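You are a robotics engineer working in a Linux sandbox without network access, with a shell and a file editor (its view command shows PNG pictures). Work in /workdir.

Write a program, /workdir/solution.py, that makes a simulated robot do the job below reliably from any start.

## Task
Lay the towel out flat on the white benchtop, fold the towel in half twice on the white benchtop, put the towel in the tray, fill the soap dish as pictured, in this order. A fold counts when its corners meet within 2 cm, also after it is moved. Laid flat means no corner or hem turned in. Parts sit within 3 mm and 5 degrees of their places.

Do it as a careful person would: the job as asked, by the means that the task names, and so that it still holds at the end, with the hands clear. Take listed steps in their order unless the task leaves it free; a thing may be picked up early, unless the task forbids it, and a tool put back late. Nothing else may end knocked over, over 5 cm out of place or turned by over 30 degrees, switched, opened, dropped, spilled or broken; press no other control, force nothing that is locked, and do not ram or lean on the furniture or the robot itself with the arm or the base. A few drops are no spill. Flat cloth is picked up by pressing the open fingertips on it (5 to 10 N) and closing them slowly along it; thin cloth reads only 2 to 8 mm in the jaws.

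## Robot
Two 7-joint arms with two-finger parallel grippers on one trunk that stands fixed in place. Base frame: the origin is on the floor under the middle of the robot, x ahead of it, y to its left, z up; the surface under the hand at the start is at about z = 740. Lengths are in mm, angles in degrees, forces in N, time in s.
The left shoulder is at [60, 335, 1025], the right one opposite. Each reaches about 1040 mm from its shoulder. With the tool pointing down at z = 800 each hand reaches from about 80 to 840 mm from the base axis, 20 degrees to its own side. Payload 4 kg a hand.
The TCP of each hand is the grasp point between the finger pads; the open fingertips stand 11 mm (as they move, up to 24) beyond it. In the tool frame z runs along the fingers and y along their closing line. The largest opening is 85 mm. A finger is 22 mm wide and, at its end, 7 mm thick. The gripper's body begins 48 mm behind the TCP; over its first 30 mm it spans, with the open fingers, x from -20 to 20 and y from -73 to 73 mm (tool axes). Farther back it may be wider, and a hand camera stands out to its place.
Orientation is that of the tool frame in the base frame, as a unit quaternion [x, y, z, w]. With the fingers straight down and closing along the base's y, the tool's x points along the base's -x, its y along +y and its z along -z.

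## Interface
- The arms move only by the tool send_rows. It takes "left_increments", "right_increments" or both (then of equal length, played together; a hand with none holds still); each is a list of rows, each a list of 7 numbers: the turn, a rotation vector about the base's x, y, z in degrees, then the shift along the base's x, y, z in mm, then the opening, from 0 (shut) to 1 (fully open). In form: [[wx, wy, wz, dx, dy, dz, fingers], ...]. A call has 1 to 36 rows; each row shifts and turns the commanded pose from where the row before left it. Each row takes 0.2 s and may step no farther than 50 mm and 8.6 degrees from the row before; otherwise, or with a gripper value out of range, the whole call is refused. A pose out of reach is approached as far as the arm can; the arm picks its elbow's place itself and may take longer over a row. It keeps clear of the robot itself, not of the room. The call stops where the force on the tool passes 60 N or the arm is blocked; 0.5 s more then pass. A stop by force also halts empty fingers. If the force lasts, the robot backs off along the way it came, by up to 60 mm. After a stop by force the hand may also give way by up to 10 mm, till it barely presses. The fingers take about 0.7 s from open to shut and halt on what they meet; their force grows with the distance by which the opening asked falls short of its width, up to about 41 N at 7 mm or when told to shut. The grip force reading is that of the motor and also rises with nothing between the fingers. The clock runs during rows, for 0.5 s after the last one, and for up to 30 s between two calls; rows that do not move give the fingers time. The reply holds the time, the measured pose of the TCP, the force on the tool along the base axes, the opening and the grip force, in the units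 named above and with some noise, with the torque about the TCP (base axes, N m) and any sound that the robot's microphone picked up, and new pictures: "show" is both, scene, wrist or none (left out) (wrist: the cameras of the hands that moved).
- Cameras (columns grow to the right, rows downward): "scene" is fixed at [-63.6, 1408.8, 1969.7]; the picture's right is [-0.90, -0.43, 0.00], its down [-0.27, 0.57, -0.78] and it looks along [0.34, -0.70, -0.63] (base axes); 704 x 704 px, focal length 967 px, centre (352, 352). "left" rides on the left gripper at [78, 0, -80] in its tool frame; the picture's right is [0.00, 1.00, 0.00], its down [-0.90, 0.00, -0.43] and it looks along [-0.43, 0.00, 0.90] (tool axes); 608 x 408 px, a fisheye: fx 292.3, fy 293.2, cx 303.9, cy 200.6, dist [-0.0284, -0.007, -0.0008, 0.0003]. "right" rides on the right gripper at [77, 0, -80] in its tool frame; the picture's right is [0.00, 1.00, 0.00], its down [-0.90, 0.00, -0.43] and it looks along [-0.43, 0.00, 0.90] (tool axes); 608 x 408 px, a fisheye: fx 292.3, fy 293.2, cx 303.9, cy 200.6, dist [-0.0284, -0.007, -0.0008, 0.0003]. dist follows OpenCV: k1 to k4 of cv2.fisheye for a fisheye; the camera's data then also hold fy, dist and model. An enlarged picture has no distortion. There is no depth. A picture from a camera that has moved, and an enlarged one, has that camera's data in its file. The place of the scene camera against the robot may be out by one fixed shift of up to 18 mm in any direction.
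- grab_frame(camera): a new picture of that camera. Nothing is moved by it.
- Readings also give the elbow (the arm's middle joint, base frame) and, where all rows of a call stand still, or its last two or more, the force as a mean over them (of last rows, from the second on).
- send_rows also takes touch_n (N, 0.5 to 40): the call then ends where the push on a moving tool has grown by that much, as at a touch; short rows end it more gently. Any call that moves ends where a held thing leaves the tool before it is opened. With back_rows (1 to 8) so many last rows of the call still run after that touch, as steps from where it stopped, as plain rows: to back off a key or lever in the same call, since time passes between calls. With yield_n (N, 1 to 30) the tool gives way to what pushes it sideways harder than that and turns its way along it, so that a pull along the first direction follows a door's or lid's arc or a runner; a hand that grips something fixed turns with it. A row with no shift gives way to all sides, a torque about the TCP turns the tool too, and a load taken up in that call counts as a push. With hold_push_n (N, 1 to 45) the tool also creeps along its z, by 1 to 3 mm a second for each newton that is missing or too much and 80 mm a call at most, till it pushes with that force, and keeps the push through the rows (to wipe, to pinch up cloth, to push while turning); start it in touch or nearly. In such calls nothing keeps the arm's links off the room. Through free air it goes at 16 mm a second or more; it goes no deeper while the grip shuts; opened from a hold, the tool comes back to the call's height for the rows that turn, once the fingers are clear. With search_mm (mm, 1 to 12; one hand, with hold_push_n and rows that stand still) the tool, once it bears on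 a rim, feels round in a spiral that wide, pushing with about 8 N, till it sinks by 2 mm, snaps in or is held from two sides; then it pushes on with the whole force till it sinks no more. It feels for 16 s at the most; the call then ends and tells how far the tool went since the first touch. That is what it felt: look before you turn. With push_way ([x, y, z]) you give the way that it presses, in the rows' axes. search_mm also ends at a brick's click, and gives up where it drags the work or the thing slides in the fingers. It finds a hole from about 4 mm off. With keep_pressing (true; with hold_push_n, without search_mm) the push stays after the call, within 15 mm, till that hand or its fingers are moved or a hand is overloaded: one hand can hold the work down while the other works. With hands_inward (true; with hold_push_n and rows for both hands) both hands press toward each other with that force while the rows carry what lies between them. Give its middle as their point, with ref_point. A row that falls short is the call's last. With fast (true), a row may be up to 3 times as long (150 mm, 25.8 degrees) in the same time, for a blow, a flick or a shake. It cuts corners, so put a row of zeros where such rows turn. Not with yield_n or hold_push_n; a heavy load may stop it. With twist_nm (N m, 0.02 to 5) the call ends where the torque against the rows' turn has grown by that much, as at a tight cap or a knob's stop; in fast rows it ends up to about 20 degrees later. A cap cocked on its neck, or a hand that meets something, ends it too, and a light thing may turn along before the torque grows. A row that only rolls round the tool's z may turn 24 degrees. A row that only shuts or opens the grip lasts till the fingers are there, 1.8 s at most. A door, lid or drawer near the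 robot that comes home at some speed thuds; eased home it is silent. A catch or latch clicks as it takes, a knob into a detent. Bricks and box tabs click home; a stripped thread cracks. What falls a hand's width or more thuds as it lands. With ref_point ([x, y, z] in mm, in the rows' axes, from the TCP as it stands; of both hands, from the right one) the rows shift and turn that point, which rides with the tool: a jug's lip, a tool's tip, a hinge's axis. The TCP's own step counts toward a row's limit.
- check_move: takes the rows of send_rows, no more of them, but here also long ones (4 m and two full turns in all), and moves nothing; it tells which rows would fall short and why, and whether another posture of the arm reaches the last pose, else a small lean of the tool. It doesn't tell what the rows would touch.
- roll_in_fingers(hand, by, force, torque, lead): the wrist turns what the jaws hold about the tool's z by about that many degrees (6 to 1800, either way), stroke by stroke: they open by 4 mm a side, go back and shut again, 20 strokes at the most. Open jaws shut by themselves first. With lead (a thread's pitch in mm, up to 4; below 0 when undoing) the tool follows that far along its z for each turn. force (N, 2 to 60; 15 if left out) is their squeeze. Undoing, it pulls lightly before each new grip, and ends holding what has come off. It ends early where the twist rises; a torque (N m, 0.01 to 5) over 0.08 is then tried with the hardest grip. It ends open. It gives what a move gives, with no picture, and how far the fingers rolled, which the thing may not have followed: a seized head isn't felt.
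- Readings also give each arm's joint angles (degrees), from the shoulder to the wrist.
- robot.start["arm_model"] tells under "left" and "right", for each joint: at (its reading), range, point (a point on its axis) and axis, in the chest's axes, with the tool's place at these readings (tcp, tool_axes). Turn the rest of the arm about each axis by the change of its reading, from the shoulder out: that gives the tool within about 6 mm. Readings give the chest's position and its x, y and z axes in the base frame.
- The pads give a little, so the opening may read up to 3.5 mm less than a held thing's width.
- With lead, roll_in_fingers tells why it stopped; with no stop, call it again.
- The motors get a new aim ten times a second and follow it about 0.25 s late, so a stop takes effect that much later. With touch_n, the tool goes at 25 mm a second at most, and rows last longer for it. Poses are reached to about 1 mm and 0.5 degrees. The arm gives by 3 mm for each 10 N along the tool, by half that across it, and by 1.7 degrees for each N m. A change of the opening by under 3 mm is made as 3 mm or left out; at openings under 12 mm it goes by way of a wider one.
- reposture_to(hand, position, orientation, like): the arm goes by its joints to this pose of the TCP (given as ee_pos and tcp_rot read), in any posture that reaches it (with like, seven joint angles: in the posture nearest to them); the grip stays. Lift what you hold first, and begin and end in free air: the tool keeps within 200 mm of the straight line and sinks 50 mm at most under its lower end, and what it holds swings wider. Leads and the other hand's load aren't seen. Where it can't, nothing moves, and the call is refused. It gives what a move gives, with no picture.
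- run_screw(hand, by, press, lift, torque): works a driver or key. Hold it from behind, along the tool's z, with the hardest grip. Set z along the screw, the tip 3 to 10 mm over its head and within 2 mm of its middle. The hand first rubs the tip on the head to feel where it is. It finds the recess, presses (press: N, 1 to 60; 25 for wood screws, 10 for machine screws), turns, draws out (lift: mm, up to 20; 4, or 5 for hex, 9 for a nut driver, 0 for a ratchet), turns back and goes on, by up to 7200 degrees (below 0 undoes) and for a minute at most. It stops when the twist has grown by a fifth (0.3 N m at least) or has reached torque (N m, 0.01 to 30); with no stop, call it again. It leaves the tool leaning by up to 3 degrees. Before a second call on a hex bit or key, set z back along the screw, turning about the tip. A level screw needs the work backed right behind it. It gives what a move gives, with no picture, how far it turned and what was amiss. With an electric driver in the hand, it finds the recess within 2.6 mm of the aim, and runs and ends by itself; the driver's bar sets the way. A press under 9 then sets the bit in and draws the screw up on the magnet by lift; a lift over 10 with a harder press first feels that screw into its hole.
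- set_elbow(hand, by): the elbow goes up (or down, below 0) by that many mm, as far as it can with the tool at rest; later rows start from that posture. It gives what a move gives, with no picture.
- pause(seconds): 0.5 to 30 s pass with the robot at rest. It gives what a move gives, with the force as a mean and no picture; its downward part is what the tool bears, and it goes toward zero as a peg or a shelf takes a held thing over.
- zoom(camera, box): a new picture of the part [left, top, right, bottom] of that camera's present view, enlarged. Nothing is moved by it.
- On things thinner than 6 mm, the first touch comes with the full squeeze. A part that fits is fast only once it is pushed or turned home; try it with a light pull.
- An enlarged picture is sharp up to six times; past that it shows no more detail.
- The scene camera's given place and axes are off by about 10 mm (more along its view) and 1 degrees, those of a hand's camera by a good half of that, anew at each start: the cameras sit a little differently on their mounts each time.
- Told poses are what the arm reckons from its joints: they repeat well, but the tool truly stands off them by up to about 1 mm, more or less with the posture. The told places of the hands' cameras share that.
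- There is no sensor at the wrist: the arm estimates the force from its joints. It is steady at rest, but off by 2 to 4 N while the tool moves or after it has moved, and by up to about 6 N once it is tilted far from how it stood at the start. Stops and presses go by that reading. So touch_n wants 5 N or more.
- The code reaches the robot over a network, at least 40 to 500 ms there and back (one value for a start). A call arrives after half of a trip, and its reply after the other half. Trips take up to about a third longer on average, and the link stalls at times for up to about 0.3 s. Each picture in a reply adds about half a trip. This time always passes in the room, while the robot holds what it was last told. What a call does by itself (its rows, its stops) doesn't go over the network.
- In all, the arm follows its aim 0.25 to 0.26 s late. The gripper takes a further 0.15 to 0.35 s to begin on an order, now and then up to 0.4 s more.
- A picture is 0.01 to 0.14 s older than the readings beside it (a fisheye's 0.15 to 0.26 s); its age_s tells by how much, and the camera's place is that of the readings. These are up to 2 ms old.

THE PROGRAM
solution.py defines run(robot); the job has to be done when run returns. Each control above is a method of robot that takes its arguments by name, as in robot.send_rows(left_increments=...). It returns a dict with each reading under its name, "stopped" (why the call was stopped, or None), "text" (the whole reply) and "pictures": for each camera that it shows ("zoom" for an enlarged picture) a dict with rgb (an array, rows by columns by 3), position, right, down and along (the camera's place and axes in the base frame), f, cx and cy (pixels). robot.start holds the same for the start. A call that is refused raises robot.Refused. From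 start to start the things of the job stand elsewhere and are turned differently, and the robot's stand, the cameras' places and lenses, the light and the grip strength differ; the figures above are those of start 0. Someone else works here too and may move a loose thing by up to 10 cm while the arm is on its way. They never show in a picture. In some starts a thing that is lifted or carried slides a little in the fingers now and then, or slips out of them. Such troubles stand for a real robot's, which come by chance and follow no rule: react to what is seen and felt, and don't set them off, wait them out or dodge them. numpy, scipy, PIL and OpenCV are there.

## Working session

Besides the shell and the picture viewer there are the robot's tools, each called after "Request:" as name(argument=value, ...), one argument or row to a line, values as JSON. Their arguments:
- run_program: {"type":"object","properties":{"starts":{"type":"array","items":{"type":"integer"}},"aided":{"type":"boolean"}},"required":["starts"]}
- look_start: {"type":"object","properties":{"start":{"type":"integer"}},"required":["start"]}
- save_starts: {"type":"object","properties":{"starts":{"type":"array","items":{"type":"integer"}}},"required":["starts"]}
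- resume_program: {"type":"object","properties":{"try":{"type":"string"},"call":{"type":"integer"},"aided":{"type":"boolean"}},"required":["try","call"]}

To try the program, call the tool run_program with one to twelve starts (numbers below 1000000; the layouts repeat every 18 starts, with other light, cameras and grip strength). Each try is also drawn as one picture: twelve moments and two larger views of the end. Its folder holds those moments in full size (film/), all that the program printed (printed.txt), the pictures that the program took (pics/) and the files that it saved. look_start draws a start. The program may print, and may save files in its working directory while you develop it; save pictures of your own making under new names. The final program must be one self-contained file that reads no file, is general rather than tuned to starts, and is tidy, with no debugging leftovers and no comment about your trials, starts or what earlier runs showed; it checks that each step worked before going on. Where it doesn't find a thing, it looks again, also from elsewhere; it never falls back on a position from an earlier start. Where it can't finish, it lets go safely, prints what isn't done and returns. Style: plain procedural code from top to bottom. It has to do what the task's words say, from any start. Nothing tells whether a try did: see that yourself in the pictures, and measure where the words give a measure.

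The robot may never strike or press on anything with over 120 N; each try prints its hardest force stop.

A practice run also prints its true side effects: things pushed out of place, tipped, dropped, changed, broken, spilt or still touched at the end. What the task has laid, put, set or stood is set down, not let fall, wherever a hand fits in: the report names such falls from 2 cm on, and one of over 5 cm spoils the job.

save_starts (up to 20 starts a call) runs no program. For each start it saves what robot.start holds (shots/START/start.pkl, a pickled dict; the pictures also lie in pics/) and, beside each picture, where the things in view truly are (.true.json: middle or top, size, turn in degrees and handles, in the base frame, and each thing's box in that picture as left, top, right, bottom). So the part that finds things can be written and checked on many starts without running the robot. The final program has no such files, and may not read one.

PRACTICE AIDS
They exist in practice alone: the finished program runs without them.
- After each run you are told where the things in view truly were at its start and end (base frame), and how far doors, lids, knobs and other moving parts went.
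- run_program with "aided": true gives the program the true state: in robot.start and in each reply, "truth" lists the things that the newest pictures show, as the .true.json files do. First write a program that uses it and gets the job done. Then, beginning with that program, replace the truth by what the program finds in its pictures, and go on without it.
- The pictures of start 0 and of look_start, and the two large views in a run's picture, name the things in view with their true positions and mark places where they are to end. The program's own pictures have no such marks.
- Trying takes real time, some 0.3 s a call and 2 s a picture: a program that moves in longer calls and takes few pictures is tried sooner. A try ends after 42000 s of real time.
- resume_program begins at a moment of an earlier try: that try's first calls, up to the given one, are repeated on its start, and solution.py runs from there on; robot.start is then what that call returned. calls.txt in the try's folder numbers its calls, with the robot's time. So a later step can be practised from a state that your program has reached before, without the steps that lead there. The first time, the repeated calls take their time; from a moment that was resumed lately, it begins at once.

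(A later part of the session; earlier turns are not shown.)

```bash
cd /workdir; cat src/b_motion.py; cat src/e_run.py
```

```text
# ---------------------------------------------------------------- moving

def pose(hand):
    return vec(*S['reply'][hand + '_ee_pos']), Rotation.from_quat(S['reply'][hand + '_tcp_rot'])


def width_of(hand):
    return S['reply'][hand + '_width']


def finger_reach(width):
    """How far the fingertips stand beyond the TCP at this opening."""
    return np.sqrt(57.15 ** 2 - (width / 2 - 5.2) ** 2) - 32.5


def tip_of(hand):
    """Place of the fingertips, with their height over the bench."""
    position, turn = pose(hand)
    return position + turn.apply([0, 0, finger_reach(width_of(hand))]) - [0, 0, BENCH]


def middle_yaw(hand, place):
    """The yaw in the middle of the last joint's range. The fingers close along yaw + 90."""
    return heading(np.asarray(place)[:2] - SHOULDER[hand][:2]) - 10 * SIDE[hand] + 180


def yaw_of(hand):
    position, turn = pose(hand)
    middle = middle_yaw(hand, position)
    return middle + wrap(heading(turn.apply([0, 1, 0])) - 90 - middle)


def yaw_to_close(hand, place, way, later_turn=0.0):
    """Of the two yaws that close the fingers along a way, the one that leaves room for a later turn."""
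    middle = middle_yaw(hand, place) - later_turn / 2
    return middle + wrap(heading(way) - 90 - middle, 180)


def reach_margin(hand, position, fingers):
    """By how much the wrist is neither too near the shoulder nor too far from it."""
    arm = length(position - 310 * fingers - SHOULDER[hand])
    return min(arm - 256, 715 - arm)


def within_reach(hand, position, fingers):
    """Whether the arm, elbow up, reaches this TCP position with the fingers pointing this way."""
    if reach_margin(hand, position, fingers) < 0:
        return False
    arm = position - 310 * fingers - SHOULDER[hand]
    bend = np.arccos(np.clip((length(arm) ** 2 + 314 ** 2 - 420 ** 2) / (2 * 314 * length(arm)), -1, 1))
    rise = np.arcsin(unit(arm)[2]) - bend
    return vec(*(unit(arm[:2]) * np.cos(rise)), np.sin(rise)) @ fingers > np.cos(np.radians(111))


def hand_pose(hand, tip, yaw, lean=(0.0, 0.0), width=0.0, level=False):
    """TCP pose that puts the lowest fingertip at tip, with the wrist leaning the way of lean by its length.

    The wrist leans further toward the shoulder, or away from it, where the arm would not reach.
    With level, it leans only so that both fingertips stay equally high.
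    """
    tip = vec(*tip) + [0, 0, BENCH]
    middle = middle_yaw(hand, tip)
    yaw = np.clip(yaw, middle - 145, middle + 145)
    homeward, extra = unit((SHOULDER[hand] - tip)[:2]), 0
    for _ in range(76):
        tilt = homeward * extra + lean
        if level:
            tilt = along(yaw) * (tilt @ along(yaw))
        turn = (Rotation.from_rotvec([-tilt[1], tilt[0], 0], degrees=True)
                * Rotation.from_euler('yz', [180, yaw], degrees=True))
        axes = turn.as_matrix()
        position = tip - axes[:, 2] * finger_reach(width) + [0, 0, 11 * abs(axes[2, 0]) + 7 * abs(axes[2, 1])]
        if within_reach(hand, position, axes[:, 2]):
            break
        extra += 1 if length(position - 310 * axes[:, 2] - SHOULDER[hand]) > 256 else -1
    return position, turn


def lean_at(hand, place, other=None):
    """Leans that keep the hand off what stands at the back of the bench, and off the other hand."""
    back = np.interp(place[0] - S['edge'], (210, 300), (0, 20))
    aside = 0 if other is None else np.interp(abs(other[1] - place[1]), (60, 260), (27, 0))
    return vec(-back, SIDE[hand] * aside)


def move(paths, step=45.0, rows=1, rest=0, **options):
    """Drive each hand through its list of (position, turn, opening); None keeps what was."""
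    now = {hand: (*pose(hand), S['asked'][hand]) for hand in paths}
    plan = {hand: [] for hand in paths}
    for goals in zip(*paths.values()):
        legs = {}
        for hand, goal in zip(paths, goals):
            old = now[hand]
            new = now[hand] = tuple(o if g is None else g for g, o in zip(goal, old))
            legs[hand] = ((new[1] * old[1].inv()).as_rotvec(degrees=True), new[0] - old[0], old[2], new[2])
        count = max(rows, *(int(np.ceil(max(length(w) / 8.3, length(d) / step))) for w, d, _, _ in legs.values()))
        for hand, (w, d, first, last) in legs.items():
            plan[hand] += [[*w / count, *d / count, (first + (last - first) * (i + 1) / count) / 85]
                           for i in range(count)]
    for hand in paths:
        S['asked'][hand] = now[hand][2]
        plan[hand] = np.array(plan[hand] + [[0] * 6 + [now[hand][2] / 85]] * rest, float).tolist()
    for first in range(0, len(plan[hand]), 36):
        S['reply'] = S['robot'].send_rows(**{h + '_increments': plan[h][first:first + 36] for h in paths}, **options)
        if S['reply']['stopped']:
            break
    if options:
        return bool(S['reply']['stopped'])
    for hand in paths:
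        if length(pose(hand)[0] - now[hand][0]) > 20:
            raise Mishap(f"the {hand} hand did not get there: {S['reply']['stopped'] or 'out of reach'}")
    return False


def shift(hands, by, **options):
    return move({hand: [(pose(hand)[0] + by, None, None)] for hand in hands}, **options)


def grip(hands, width, **options):
    return move({hand: [(None, None, width)] for hand in hands}, **options)


def fly(goals, clear=110.0):
    """Take hands over everything on the bench to their goals (tip, yaw, lean, width, level)."""
    paths = {}
    for hand, (tip, yaw, lean, width, level) in goals.items():
        start, first_yaw = tip_of(hand), yaw_of(hand)
        up = vec(*start[:2], max(start[2], clear))
        over = vec(*tip[:2], max(tip[2], clear))
        halfway = (up + over) / 2
        paths[hand] = [(pose(hand)[0] + up - start, None, None),
                       (*hand_pose(hand, halfway, (first_yaw + yaw) / 2, lean_at(hand, halfway)), width),
                       (*hand_pose(hand, over, yaw, lean, width, level), width),
                       (*hand_pose(hand, tip, yaw, lean, width, level), width)]
    move(paths)


def parked(hand):
    return vec(330, 580 * SIDE[hand], 340), 180, vec(0, 0), 85, False


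def posture_for(hand, position, turn):
    """Joint angles for a pose with the elbow up and the last joint near the middle of its range."""
    model = S['robot'].start['arm_model'][hand]
    bearing = heading(position - SHOULDER[hand])
    joints = vec(-SIDE[hand] * bearing, 40, -20, 70, 10, 70, SIDE[hand] * bearing)
    for _ in range(60):
        spin, offset, axes, points = np.eye(3), vec(*S['robot'].start['chest position']), [], []
        for axis, point, angle in zip(model['axis'], model['point'], joints - model['at']):
            axes.append(spin @ axis)
            points.append(spin @ point + offset)
            own = Rotation.from_rotvec(unit(axis) * angle, degrees=True).as_matrix()
            spin, offset = spin @ own, offset + spin @ (point - own @ point)
        tcp = spin @ model['tcp'] + offset
        twist = turn * Rotation.from_matrix(spin @ np.array(model['tool_axes']).T).inv()
        jacobian = np.array([np.r_[np.cross(a, tcp - p), 300 * a] for a, p in zip(axes, points)]).T
        jacobian[:, 2] = 0
        change = np.degrees(np.linalg.solve(jacobian.T @ jacobian + 100 * np.eye(7),
                                            jacobian.T @ np.r_[position - tcp, 300 * twist.as_rotvec()]))
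        joints += change / max(1, np.abs(change).max() / 15)
    return joints


def take_posture(hand, goal):
    position, turn = hand_pose(hand, *goal)
    try:
        S['reply'] = S['robot'].reposture_to(hand=hand, position=position.tolist(), orientation=turn.as_quat().tolist(),
                                             like=posture_for(hand, position, turn).tolist())
    except S['robot'].Refused:
        fly({hand: goal})


def unwind(hand):
    """Park an empty hand and bring its arm back to the usual posture."""
    try:
        fly({hand: parked(hand)})
    except Mishap:
        shift([hand], vec(0, 100 * SIDE[hand], max(0, 120 - tip_of(hand)[2])), touch_n=25)
    if tip_of(hand)[2] > 100:
        take_posture(hand, parked(hand))


def travel(goals, clear=110.0):
    """Fly empty hands to their goals. An arm that has wound itself up is first unwound."""
    for hand in goals:
        joints = np.abs(S['reply'][hand + '_joint angles'])
        if joints[0] > 125 or joints[2] > 70 or joints[4] > 100:
            unwind(hand)
    fly(goals, clear)


# ---------------------------------------------------------------- looking

def photo(box=None, hand='right'):
    """A picture from a hand's camera: the whole view, or a box of it enlarged."""
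    if box is None:
        picture = S['robot'].grab_frame(camera=hand)['pictures'][hand]
    else:
        picture = S['robot'].zoom(camera=hand, box=[int(v) for v in box])['pictures']['zoom']
    return dict(picture, position=vec(*picture['position']), tool=pose(hand)[1], hand=hand)


def close_up(whole, place, height, radius):
    """An enlarged picture of what lies round a place."""
    point = vec(*place, BENCH + height)
    half = int(np.clip(radius * whole['f'] / length(point - whole['position']), 36, 150))
    middle = np.clip(project(whole, point), half, np.array(whole['rgb'].shape[1::-1]) - half).astype(int)
    return photo(np.r_[middle - half, middle + half])


def look_down(place, height, hand='right'):
    """Hold a camera high over a place; gives the whole view and its middle enlarged."""
    travel({hand: (vec(place[0] - 50, place[1], height), 180, vec(-13, 0), 85, False)})
    return photo(None, hand), photo([152, 0, 456, 304], hand)


def survey():
    """Find the bench's front and right edges, the towel and the tray."""
    for x, y in ((490, -80), (430, -40), (540, -130)):
        travel({'right': (vec(x, y, 480), 180, vec(-18, 0), 85, False)})
        picture, low = photo(), vec(150, -700)
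        learn_white(picture, (450, -400), (750, 400))
        view = plan_view(picture, low, (950, 700), 0, 2.0)
        towel = biggest_outline(cloth_mask(view), low, 2.0)
        if towel is None:
            continue
        row, column = ((towel.min(0) - low) / 2).astype(int)
        front = first_line(view[:, 150:550], row, 0.72)
        right = front and first_line(view[front + 10:front + 160].swapaxes(0, 1).copy(), column - 80, 0.95)
        tray = right and find_tray(picture, (low[0] + 2 * front, towel[:, 1].mean()), (1000, 700))
        if tray:
            S['edge'], S['right end'] = low + (2 * front, 2 * right)
            S['tray'], S['towel'] = tray, towel
            return
    raise GiveUp('the bench, the towel and the tray were not all found')


def find_parts():
    """Where the soap dish's loose parts lie, seen from high up. Those not seen are looked for from elsewhere."""
    low, high = vec(S['edge'] + 20, S['right end'] + 20), vec(S['edge'] + 520, S['right end'] + 640)
    wanted, found = [name for name in PARTS if name not in S['fitted']], {}

    def search(picture, names):
        places, total = dict(found), 0.0
        for name in names:
            place, fit = spot_part(picture, name, low, high, 1.0, taken=places.values())
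            if fit > 0.45:
                places[name], total = place, total + fit
        return total, places

    for dx, dy in ((200, 250), (150, 150), (260, 380), (330, 200)):
        picture = look_down((S['edge'] + dx, S['right end'] + dy), 400)[1]
        for names in (('soap', 'grid', 'loofah'), ('dish', 'lid')):
            names = [name for name in names if name in wanted and name not in found]
            found = max((search(picture, order) for order in (names, names[::-1])), key=lambda result: result[0])[1]
        if len(found) == len(wanted):
            S['parts'] = found
            return
    raise GiveUp('not found: ' + ', '.join(name for name in wanted if name not in found))


def calibrate():
    """Work out how the right camera sits on its hand, by looking at the soap from five sides."""
    for _ in range(3):
        soap, pictures = S['parts']['soap'], []
        x = min(soap[0] - 50, S['edge'] + 150)
        for tip, yaw, lean in (((x, soap[1] + 230, 340), 180, -13), ((x, soap[1] - 200, 340), 180, -13),
                               ((*soap, 120), 270, 0), ((*soap, 120), 180, 0), ((*soap, 120), 90, 0)):
            travel({'right': (vec(*tip), yaw, vec(lean, 0), 85, False)})
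            pictures.append(close_up(photo(), soap, 8, 70))
        for _ in range(2):
            places = [spot_part(picture, 'soap', soap - 30, soap + 30, 0.7)[0] for picture in pictures]
            sights = [(picture, project(picture, vec(*fit_rim(picture, 'soap', place)[0], BENCH + 8)))
                      for picture, place in zip(pictures, places)]
            S['mount']['right'], miss = fit_mount(sights, soap)
        if miss < 0.8:
            return
        S['mount']['right'] = np.zeros(6)
        find_parts()
    raise GiveUp('the camera could not be calibrated')


# ---------------------------------------------------------------- the job

def get_ready():
    take_posture('left', parked('left'))
    take_posture('right', (vec(450, -200, 400), 180, vec(-13, 0), 85, False))
    survey()
    find_parts()
    calibrate()
    survey()
    S['left end'] = float(tray_outline()[:, 1].min())
    find_parts()
    S['dish home'] = S['parts']['dish']


def stand_clear():
    """Set down whatever is still held and take the hands away."""
    try:
        if S['held']:
            empty_hand()
        if any(holds_cloth(hand) for hand in HANDS):
            put_towel_down()
        travel({hand: parked(hand) for hand in HANDS})
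    except (Mishap, S['robot'].Refused) as trouble:
        print('The hands could not be taken clear:', trouble)


def run(robot):
    S.clear()
    S.update({'robot': robot, 'reply': robot.start, 'asked': {hand: 85.0 for hand in HANDS},
              'mount': {hand: np.zeros(6) for hand in HANDS}, 'white': {hand: np.zeros(2) for hand in HANDS},
              'edge': 1000.0, 'parts': {}, 'fitted': [], 'held': None, 'towel at': 'bench',
              'drawn': -1, 'let go': vec(0, 0)})
    to_do = ['towel', *FILLING]
    try:
        get_ready()
        make_room()
        put_towel_away()
        to_do.remove('towel')
        put_dish_back()
        for name in FILLING:
            fit_part(name)
            to_do.remove(name)
    except (GiveUp, Mishap, robot.Refused) as trouble:
        print(f"Stopped: {trouble}. Not in place: {', '.join(to_do)}.")
    stand_clear()
```

```bash
cd /workdir; cat src/c_parts.py
```

```text
# ---------------------------------------------------------------- the soap dish's parts

def tray_outline():
    middle, bearing = S['tray']
    u = along(bearing)
    return np.float32([middle + 138 * a * u + 113 * b * across(u) for a, b in ((1, 1), (1, -1), (-1, -1), (-1, 1))])


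def room_at(place, without):
    """Distance from a place to the nearest other part, or to the towel."""
    gaps = [length(place - other) - PARTS[name]['radius'] for name, other in S['parts'].items() if name != without]
    return min(gaps + [-cv2.pointPolygonTest(S['towel'], tuple(map(float, place)), True)])


def best_grip(name, places):
    """The yaw and turn that reach all these places and leave the fingers and the camera most room."""
    def merit(yaw, turn):
        fingers = turn.apply([0, 0, 1])
        if not all(within_reach('right', vec(*place, BENCH + z), fingers) for place in places for z in (30, 120)):
            return -1000
        out = PARTS[name]['grip'] / 2 + 14
        room = min(room_at(place + sign * out * along(yaw + 90), name) for place in places for sign in (1, -1))
        camera = max(place[0] - 100 * along(yaw)[0] for place in places) - S['edge']
        return min(room, 28) - 0.2 * max(0, camera - 380) - 57 * length(fingers[:2]) - abs(yaw - 180) / 100

    return max(((yaw, hand_pose('right', (*place, height), yaw, level=True)[1]) for yaw in range(75, 286, 15)
                for place in places for height in (0, 110)), key=lambda choice: merit(*choice))


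def hover_camera(place, yaw, height, width):
    """Hold the right camera straight over a place and take the whole view."""
    travel({'right': (vec(*(place + 78 * along(yaw)), height), yaw, vec(0, 0), width, False)}, clear=95)
    return photo()


def measure(whole, name, guess, lift=0.0, within=35):
    """The exact middle of a part that should lie near guess, or None."""
    picture = close_up(whole, guess, PARTS[name]['rim'] + lift, 80)
    place, fit = spot_part(picture, name, guess - within, guess + within, 0.7, lift)
    if fit < (0.15 if name == 'loofah' else 0.3):
        return None
    place, share = fit_rim(picture, name, place, lift)
    return place if share > 0.5 else None


def pick_part(name, goal):
    """Grip a part by its top, with a yaw that also suits the goal. Gives that yaw."""
    part = PARTS[name]
    yaw, turn = best_grip(name, [S['parts'][name], goal])
    wide = min(part['grip'] + 16, 85)
    place = measure(hover_camera(S['parts'][name], yaw, 110, wide), name, S['parts'][name])
    if place is None:
        raise Mishap(f'the {name} is not where it was')
    S['parts'][name] = place
    fingers = turn.apply([0, 0, finger_reach(part['grip'])])
    position = vec(*place, BENCH + part['hold']) - fingers
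    move({'right': [(position + [0, 0, 95], turn, wide), (position + [0, 0, 56 - part['hold']], turn, wide)]})
    if move({'right': [(position, turn, wide)]}, step=5, touch_n=10):
        raise Mishap(f'the fingers met something beside the {name}')
    grip(['right'], part['grip'] - part['squeeze'], rows=3, rest=3)
    S['held'], S['foot'] = name, vec(*place, BENCH) - pose('right')[0]
    check_part()
    return yaw


def check_part():
    """A part keeps the jaws wider than asked for as long as it is between them."""
    if S['reply']['stopped']:
        grip(['right'], S['asked']['right'], rows=2, rest=3, touch_n=30)
    if width_of('right') < S['asked']['right'] + 1.0:
        name, S['held'] = S['held'], None
        raise Mishap(f'the {name} is not in the fingers')


def foot_of_part():
    """Where the middle of the held part's foot is, with its height over the bench."""
    return pose('right')[0] + S['foot'] - [0, 0, BENCH]


def clearance(name, start, goal):
    """How high a part must be lifted to pass what lies between two places."""
    path = np.linspace(start, goal, 40)
    heights = [PARTS[other]['height'] + 12 for other, place in S['parts'].items() if other != name
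               and np.linalg.norm(path - place, axis=1).min() < PARTS[name]['radius'] + PARTS[other]['radius'] + 16]
    on_towel = max(cv2.pointPolygonTest(S['towel'], tuple(map(float, p)), True) for p in path[8:]) > -45
    return max(heights + [85 if on_towel else 14])


def carry_part(goal, lift):
    """Take the held part's foot over a place, at this height above the bench."""
    foot = foot_of_part()
    top = max(foot[2], lift)
    path = (vec(*foot[:2], top), vec(*goal, top), vec(*goal, lift))
    try:
        move({'right': [(pose('right')[0] + point - foot, None, None) for point in path]}, step=25)
    finally:
        check_part()


def find_in_hand():
    """See where the held part really sits in the fingers; it may have slid or been lost."""
    foot = foot_of_part()
    place = measure(photo(), S['held'], foot[:2], foot[2], 12)
    if place is None:
        raise Mishap(f"the {S['held']} is not seen in the fingers")
    S['foot'][:2] += place - foot[:2]


def let_go_of_part():
    S['held'] = None
    grip(['right'], min(85, width_of('right') + 14), rows=2, rest=2)
    shift(['right'], vec(0, 0, max(0, 100 - tip_of('right')[2])), step=30)


def put_part_down(goal, lift):
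    """Carry the held part to a place on the bench, lower it until it stands, and let go."""
    carry_part(goal, lift)
    for _ in range(2):
        if foot_of_part()[2] > 3:
            shift(['right'], vec(0, 0, -foot_of_part()[2]), step=5, touch_n=8)
    if foot_of_part()[2] > 20:
        check_part()
        raise Mishap(f"something lies where the {S['held']} was to go")
    S['parts'][S['held']] = goal
    let_go_of_part()


def move_part(name, goal):
    pick_part(name, goal)
    put_part_down(goal, clearance(name, S['parts'][name], goal))


def empty_hand():
    """After a mishap: a part that is still held is set down where there is room."""
    for tries in range(3):
        with suppress(Mishap):
            if S['held']:
                put_part_down(free_place(S['held'], S['right end'] + 450, foot_of_part()[:2] - 70 * tries), 90)
            else:
                let_go_of_part()
            return


def free_place(name, leftmost, near):
    """A roomy place on the bench for a part, no further left than leftmost."""
    places = [vec(x, y) for x in np.arange(S['edge'] + 45, S['edge'] + 311, 8)
              for y in np.arange(S['right end'] + 42, max(leftmost, S['right end'] + 43), 8)
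              if length((x, y) - SHOULDER['right'][:2]) < 675
              and (name == 'dish' or length((x, y) - S['dish home']) > 60)]
    places = sorted(places, key=lambda p: min(room_at(p, name), 65) - 0.01 * length(p - near) - 0.03 * p[1])
    return max(places[::-1][:200], key=lambda p: min(room_at(p, name), 65) - 0.1 * clearance(name, near, p))


def put_dish_back():
    home = S['dish home']
    for _ in range(5):
        find_parts()
        goal = max((home + r * along(a) for r in (0, 15, 30) for a in range(0, 360, 30)),
                   key=lambda p: min(room_at(p, 'dish'), 55))
        if length(S['parts']['dish'] - home) < 40 or room_at(goal, 'dish') < 42:
            return
        try:
            move_part('dish', goal)
        except Mishap:
            empty_hand()


def make_room():
    """Move parts that lie where the towel is to be spread to the right end of the bench."""
    limit = min(S['left end'] - 555, folding_place()[1] - 305)
    limits = {name: limit - 35 * (name == 'dish') for name in PARTS}
    for _ in range(12):
        inside = [name for name, place in S['parts'].items()
                  if place[1] > limits[name] + 8 and place[0] < S['edge'] + 410]
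        if not inside:
            return
        name = 'dish' if 'dish' in inside else min(inside, key=lambda n: S['parts'][n][1])
        try:
            move_part(name, free_place(name, limits[name], S['parts'][name]))
            if len(inside) == 1:
                find_parts()
        except Mishap:
            empty_hand()
            find_parts()
    raise GiveUp('no room could be made for the towel')


def insert_part(name):
    """Carry a part to the dish, lower it into the mouth and let go."""
    part, dish = PARTS[name], S['parts']['dish']
    yaw = pick_part(name, dish)
    rim = PARTS['dish']['rim']
    carry_part(dish + 78 * along(yaw), rim + 30)
    dish = measure(photo(), 'dish', dish)
    if dish is None:
        raise Mishap('the dish is not where it was')
    S['parts']['dish'] = dish
    find_in_hand()
    position = vec(*dish, BENCH + rim) - S['foot']
    move({'right': [(position + [0, 0, 25], None, None), (position + [0, 0, 5], None, None)]}, step=25)
    move({'right': [(position + [0, 0, 3], None, None)]})
    shift(['right'], vec(0, 0, -part['enters'] - 6), step=2, touch_n=7)
    entered = position[2] - pose('right')[0][2]
    if not part['enters'] - 2.5 < entered < part['enters'] + 2.5:
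        raise Mishap(f'the {name} did not go into the dish')
    if name == 'lid':
        shift(['right'], vec(0, 0, 0), rows=5, hold_push_n=12)
    else:
        shift(['right'], vec(0, 0, 1.5))
    let_go_of_part()


def sits_in_dish(name):
    """Whether the part is seen in its seat: by its rim round the dish's middle, and the grid by its slats."""
    dish = S['parts']['dish']
    picture = close_up(hover_camera(dish, 180, 130, 85), dish, 50, 70)
    dish, fit = spot_part(picture, 'lid' if name == 'lid' else 'dish', dish - 12, dish + 12, 0.7,
                          PARTS['lid']['seat'] * (name == 'lid'))
    if name == 'lid':
        return fit > 0.42 and length(dish - S['parts']['dish']) < 8
    patch = np.nan_to_num(plan_view(picture, dish - 16, dish + 16, 17, 0.5))
    slats = np.median(np.abs(cv2.GaussianBlur(patch[..., 2], (0, 0), 2) - cv2.GaussianBlur(patch[..., 2], (0, 0), 6.3)))
    if name == 'grid':
        return fit > 0.2 and slats > 0.024 and np.median(patch[..., 1]) > 0.025
    return slats < 0.024 and spot_part(picture, name, dish - 8, dish + 8, 0.7, PARTS[name]['seat'])[1] > 0.42


def fit_part(name):
    for _ in range(6):
        try:
            insert_part(name)
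        except Mishap:
            empty_hand()
        if sits_in_dish(name):
            S['fitted'].append(name)
            del S['parts'][name]
            return
        find_parts()
    raise GiveUp(f'the {name} could not be put in')
```

```bash
cd /workdir; sed -n 1,300p src/d_towel.py
```

```text
# ---------------------------------------------------------------- the towel

def work_middle():
    return vec(S['edge'] + 170, S['left end'] - 255)


def see_towel(place=None, hand='right'):
    """The towel's outline, its tips and its bounding rectangle."""
    clear_view(hand)
    place = work_middle() if place is None else place
    low, high = vec(S['edge'] - 40, place[1] - 440), vec(S['edge'] + 520, place[1] + 520)
    for height in (320, 450):
        pictures = look_down(place, height, hand)
        whole, near = (plan_view(picture, low, high, 4, 1.0) for picture in pictures)
        view = np.where(np.isnan(near), whole, near)
        outline = biggest_outline(cloth_mask(cv2.GaussianBlur(view, (0, 0), 1.0)), low, 1.0)
        if outline is not None and cv2.contourArea(outline) > 8000:
            edges = np.hypot(*slopes(view, 1.2))
            S['towel'], S['picture'], S['view'] = outline, pictures[0], (view, low)
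            return dict(fit_rectangle(outline), outline=outline, corners=find_corners(outline, edges[..., 2], low),
                        edges=edges.max(-1), light=np.nan_to_num(view[..., 2]), low=low)
    raise GiveUp('the towel is not to be seen')


def holds_cloth(hand):
    return S['asked'][hand] == 0 and width_of(hand) > 0.9


def check_holds(hands):
    for hand in hands:
        if not holds_cloth(hand):
            raise Mishap(f'the {hand} hand does not hold the towel')


def pinch(spots, height, leans=None):
    """Press open fingertips on the cloth and close them. A spot is (place, yaw, opening, slide while closing)."""
    other = {hand: next((spots[h][0] for h in spots if h != hand), None) for hand in spots}
    level = leans is None
    leans = leans or {hand: lean_at(hand, spots[hand][0], other[hand]) for hand in spots}
    goals = {hand: (vec(*place, height), yaw, leans[hand], width, level)
             for hand, (place, yaw, width, _) in spots.items()}
    apart = {hand: (tip + vec(0, 70 * SIDE[hand] * (len(spots) - 1), 60), *rest) for hand, (tip, *rest) in goals.items()}
    if len(spots) == 2 and length(other['left'] - other['right']) < 170:
        travel(apart, clear=90)
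        move({hand: [(*hand_pose(hand, *goal), None)] for hand, goal in goals.items()}, step=30)
    else:
        travel(goals, clear=90)
    for hand in spots:
        for _ in range(3):
            shift([hand], vec(0, 0, -4 - tip_of(hand)[2]), step=5, touch_n=6)
            if tip_of(hand)[2] < 22:
                break
    shut = {hand: [(pose(hand)[0] + vec(*spots[hand][3], 0), None, 0)] for hand in spots}
    if move(shut, rows=7, rest=2, hold_push_n=12, push_way=DOWN):
        grip(spots, 0, rows=2, rest=2)
    check_holds(spots)


def corner_spot(hand, corner, way, later_turn=0.0, deeper=0.0):
    """How to pinch a corner with the fingers closing along the hem that runs the given way."""
    hem = max(corner['legs'], key=lambda leg: leg @ way)
    inward = across(hem) * np.sign(across(hem) @ corner['inward'])
    width = PINCH + deeper
    place = corner['point'] + hem * (6 + width / 2) + inward * (INSET + deeper / 2)
    return place, yaw_to_close(hand, place, hem, later_turn), width, hem * (width / 2 - 3)


def carry(stations, step=45.0, **options):
    """Take held cloth through stations, each a dict of hand: (tip, yaw)."""
    paths = {hand: [] for hand in stations[0]}
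    for station in stations:
        for hand, (tip, yaw) in station.items():
            other = next((station[h][0] for h in station if h != hand), None)
            paths[hand].append((*hand_pose(hand, tip, yaw, lean_at(hand, tip, other)), None))
    stopped = move(paths, step, **options)
    check_holds(paths)
    return stopped


def release(hands, outward=0):
    """Open and rise. With outward, the hands part as they open, which smooths out what they had gathered."""
    slide = PINCH / 2 * outward
    move({hand: [(pose(hand)[0] + [0, SIDE[hand] * slide, 0], None, PINCH + 4)] for hand in hands},
         rows=5, rest=1)
    shift(hands, vec(0, 0, 50), step=20)


def clear_view(looking):
    """The hand that is not looking goes out of the way, unless it holds the towel."""
    for hand in HANDS:
        if hand != looking and not holds_cloth(hand) and length(tip_of(hand) - parked(hand)[0]) > 50:
            travel({hand: parked(hand)})


def laying_curve(hang, drag, last):
    """The path that keeps hanging cloth taut as it lands: how far the grip is from its goal, and how high."""
    curve = [(hang + drag, hang + 5)]
    for share in (0.03, 0.1, 0.2, 0.35, 0.5, 0.7):
        pull, hanging = 0.8 * share * hang, (1 - share) * hang
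        ahead = share * hang + pull * np.arcsinh(hanging / pull)
        height = np.hypot(hanging, pull) - pull
        curve.append((hang - ahead + drag * height / hang, max(height, last + 8)))
    return curve + [(0, last)]


def draw_flat(holds, way, hang, drag, last=7.0):
    """Lower hanging cloth while drawing it along way. A hold is a hand's last place and its yaw."""
    def station(back, height):
        return {hand: (vec(*(place - way * back), height), yaw) for hand, (place, yaw) in holds.items()}

    carry([station(hang + drag + 15, hang + 55), station(hang + drag + 15, hang + 30)], 35)
    carry([station(*point) for point in laying_curve(hang, drag, last)], 30)


def farthest_tip(towel, place):
    return max(towel['corners'], key=lambda corner: length(corner['point'] - place) + 25 * corner['sure'])


def draw_out(corner, misses):
    """Hang the towel from the left hand and draw it out, so that its lowest corner lies bare. The hand holds on."""
    travel({'right': parked('right')})
    sideways = across(corner['point'] - SHOULDER['left'][:2])
    hem = max(corner['legs'], key=lambda leg: abs(leg @ sideways))
    pinch({'left': corner_spot('left', corner, hem, deeper=min(8 * misses, 24))}, 65)
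    start, yaw, middle = tip_of('left'), yaw_of('left'), work_middle()
    carry([{'left': (start + [0, 0, 60], yaw)}, {'left': (vec(*(start[:2] + middle) / 2, 260), yaw)},
           {'left': (vec(*middle, 500), 150)}])
    draw_flat({'left': (vec(middle[0], S['left end'] + 130), 150)}, vec(0, 1), DIAGONAL - 30, 85, last=42)


def lay_by_two(hang, way, widest, top):
    """Hang the towel from both hands, pull it taut between them, and draw it out along way."""
    left, right = tip_of('left')[:2], tip_of('right')[:2]
    start, bearing = (left + right) / 2, heading(left - right)
    turn = wrap(90 - bearing)
    yaws = {hand: yaw_of(hand) for hand in HANDS}
    slack = min(length(left - right), widest - 40) - 15

    def holds(middle, share, apart):
        return {hand: (middle + SIDE[hand] * apart / 2 * along(bearing + turn * share), yaws[hand] + turn * share)
                for hand in HANDS}

    def station(middle, height, share):
        return {hand: (vec(*place, height), yaw) for hand, (place, yaw) in holds(middle, share, slack).items()}

    carry([station(start, 60, 0), station((start + work_middle()) / 2, top / 2, 0)]
          + [station(work_middle(), top, share) for share in np.linspace(0, 1, 2 + int(abs(turn) / 30))])
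    taut = shift(['right'], vec(0, slack - widest, 0), step=5, touch_n=6)
    span = length(tip_of('left') - tip_of('right')) - (14 if taut else 0)
    end = vec(S['edge'] + (300 if way[0] > 0 else 317 - hang), work_middle()[1])
    draw_flat(holds(end, 1, span), way, hang, 100 if way[0] > 0 else 35)
    return span


def spread(corners, places):
    """Pinch these ends of a long hem (the left hand may hold its end already) and lay the towel out from it."""
    hem = unit(places['left'] - places['right'])
    turn = wrap(90 - heading(hem))
    surest = max(corners.values(), key=lambda corner: corner['sure'])
    way = vec(np.sign(across(hem) @ surest['inward']), 0)
    top = SHORT + 40 if len(corners) == 2 and min(c['sure'] for c in corners.values()) > 0.3 else 440
    pinch({hand: corner_spot(hand, corner, -SIDE[hand] * hem, turn) for hand, corner in corners.items()}, 25)
    lay_by_two(SHORT - INSET, way, LONG - 45, top)
    S['drawn'], S['let go'] = way[0], tip_of('left')[:2]
    release(HANDS, 1)


def untangle(towel, misses):
    """Find a corner, then the one opposite, then one next to them, and lay the towel out by a long hem."""
    tips = [corner for corner in towel['corners'] if within_grasp(corner)]
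    near = [corner for corner in tips if length(corner['point'] - SHOULDER['left'][:2]) < 830] or tips
    tail = max(near, key=lambda corner: corner['sure'] + 0.0005 * corner['point'][1]
               - 0.4 * (length(corner['point'] - S['let go']) < 80))
    for _ in range(3):
        if holds_cloth('left'):
            release(['left'])
        draw_out(tail, misses)
        held = tip_of('left')[:2]
        tail = farthest_tip(see_towel(), held)
        if length(tail['point'] - held) > 385:
            break
    pinch({'right': corner_spot('right', tail, unit(held - tail['point']))}, 25)
    lay_by_two(240, vec(-1, 0), DIAGONAL - 48, 380)
    held, other = tip_of('left')[:2], tip_of('right')[:2]
    release(['right'])
    towel = see_towel()
    tips = [corner for corner in towel['corners'] if corner['sure'] > 0.25 and corner['point'][0] > held[0] + 110]

    def hem_end(corner):
        return max((held, other), key=lambda end: length(end - corner['point']))

    apex = max(tips, key=lambda c: edge_share(towel, c['point'], hem_end(c)) + 0.2 * c['sure'], default=None)
    if apex and hem_end(apex) is held:
        spread({'right': apex}, {'left': held, 'right': apex['point']})
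        return
    S['let go'] = held
    release(['left'])
    if apex:
        tail = min(towel['corners'], key=lambda corner: length(corner['point'] - other + (0, 30)) - 130 * corner['sure'])
        spread({'left': apex, 'right': tail}, {'left': apex['point'], 'right': tail['point']})


def four_corners(towel):
    """The tips nearest to the corners of the bounding rectangle, in turn round it, starting along a long side."""
    u, v = towel['way'] * towel['size'][1] / 2, across(towel['way']) * towel['size'][0] / 2
    return [min(towel['corners'], key=lambda corner: length(corner['point'] - towel['middle'] - place))
            for place in (u + v, v - u, -u - v, u - v)]


def is_flat(towel):
    corners = four_corners(towel)
    sides = [length(a['point'] - b['point']) for a, b in zip(corners, corners[1:] + corners[:1])]
    return (cv2.contourArea(towel['outline']) > 0.935 * SHORT * LONG and all(c['square'] for c in corners)
            and all(0.92 * full < side < full + 8 for side, full in zip(sides, (LONG, SHORT) * 2)))


def within_grasp(corner):
    """Whether a corner lies on the bare bench, clear of the tray."""
    point = corner['point']
    return (S['edge'] + 2 < point[0] < S['edge'] + 370
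            and cv2.pointPolygonTest(tray_outline(), tuple(map(float, point)), True) < -12)


def best_hem(towel):
    """The two bare corners that most surely end a long hem, by hand, or None. Not the hem held last, if it can be helped."""
    corners = [corner for corner in towel['corners'] if within_grasp(corner)]
    hems = []
    for a in corners:
        for b in corners:
            hem = a['point'] - b['point']
            straight = min(max(leg @ unit(hem) * sign for leg in c['legs']) for c, sign in ((a, -1), (b, 1)))
            if hem[1] > 0 and straight > 0.93 and LONG - 45 < length(hem) < LONG + 6:
                fresh = (a['inward'][0] + b['inward'][0]) * S['drawn'] > 0
                bare = min(edge_share(towel, a['point'], b['point']), edge_share(towel, b['point'], a['point']))
                hems.append((min(a['sure'], b['sure']) * bare ** 3 * (2.5 if fresh else 1), {'left': a, 'right': b}))
    merit, hem = max(hems, key=lambda hem: hem[0], default=(0, None))
    return hem if merit > 0.2 and cv2.contourArea(towel['outline']) > 0.65 * SHORT * LONG else None


def fetch_towel(towel):
    """Lift the towel by its middle, well away from the tray's walls, and lay it down in the working place."""
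    def room(point):
        inside, wall = (cv2.pointPolygonTest(line, tuple(point), True) for line in (towel['outline'], tray_outline()))
        return min(inside, abs(wall) - 25, point[0] - S['edge'] - 20)

    place = max((towel['middle'] + (dx, dy) for dx in range(-150, 151, 10) for dy in range(-150, 151, 10)), key=room)
    travel({'right': parked('right')})
    pinch({'left': (place, 180, 60, vec(0, 0))}, 65)
    carry([{'left': (vec(*spot, height), 180)} for spot, height in ((place, 240), (work_middle() + (0, 100), 400))], 30)
    draw_flat({'left': (work_middle() - (0, 80), 180)}, vec(0, -1), 300, 0, last=25)
    release(['left'])


def put_towel_down():
    """After a mishap: whichever hands still hold the towel lay it on the bench and let go."""
    holding = [hand for hand in ('right', 'left') if holds_cloth(hand)]
    for hand in ('right', 'left'):
        if hand not in holding:
            grip([hand], 50, rows=2)
            unwind(hand)
    if holding:
        middle = np.mean([tip_of(hand) for hand in holding], axis=0)
        if middle[2] > 30 or middle[1] > S['left end']:
            shift(holding, vec(0, 0, max(0, 120 - middle[2])), step=30, touch_n=25)
            shift(holding, vec(*(work_middle() - middle[:2]), 0), step=30, touch_n=25)
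            shift(holding, vec(0, 0, 30 - min(tip_of(hand)[2] for hand in holding)), step=30, touch_n=25)
        with suppress(Mishap):
            release(holding)
    for hand in holding:
        unwind(hand)


# ---------------------------------------------------------------- folding

def drop_hem(hands, way, opening):
    """Let a pinched hem unroll along way: the hind fingers stay where they are while the jaws open."""
    move({hand: [(pose(hand)[0] + vec(*way * (opening - width_of(hand)) / 2, 3), None, opening)] for hand in hands},
         rows=6, rest=1)
    shift(hands, vec(*way * 6, 55), step=12)


def turn_over(starts, goals, way, yaws, depth, leans=None):
    """Pinch a hem so deep with both hands, and turn it over along way until the hands are at their goals.

    With leans the hem is a double one: the right hand's hind finger then scoops both layers from the bench.
    """
    scoop = {hand: 7 * (leans is not None and hand == 'right') for hand in HANDS}
    widths = {hand: depth - 4 + scoop[hand] for hand in HANDS}
    pinch({hand: (starts[hand] + way * (depth - width / 2), yaws[hand], width, way * (width / 2 - 4))
           for hand, width in widths.items()}, 20, leans and {hand: leans[hand] - way * scoop[hand] for hand in HANDS})
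    starts = {hand: tip_of(hand)[:2] for hand in HANDS}
    top = 0.45 * length(goals['left'] - starts['left']) + 10

    def station(hand, share, height):
        lean = leans[hand] + way * LEAD[hand] * share if leans else vec(0, 0)
        place = starts[hand] + (goals[hand] - starts[hand]) * share
        return (*hand_pose(hand, vec(*place, height), yaws[hand], lean, level=not leans), None)
```

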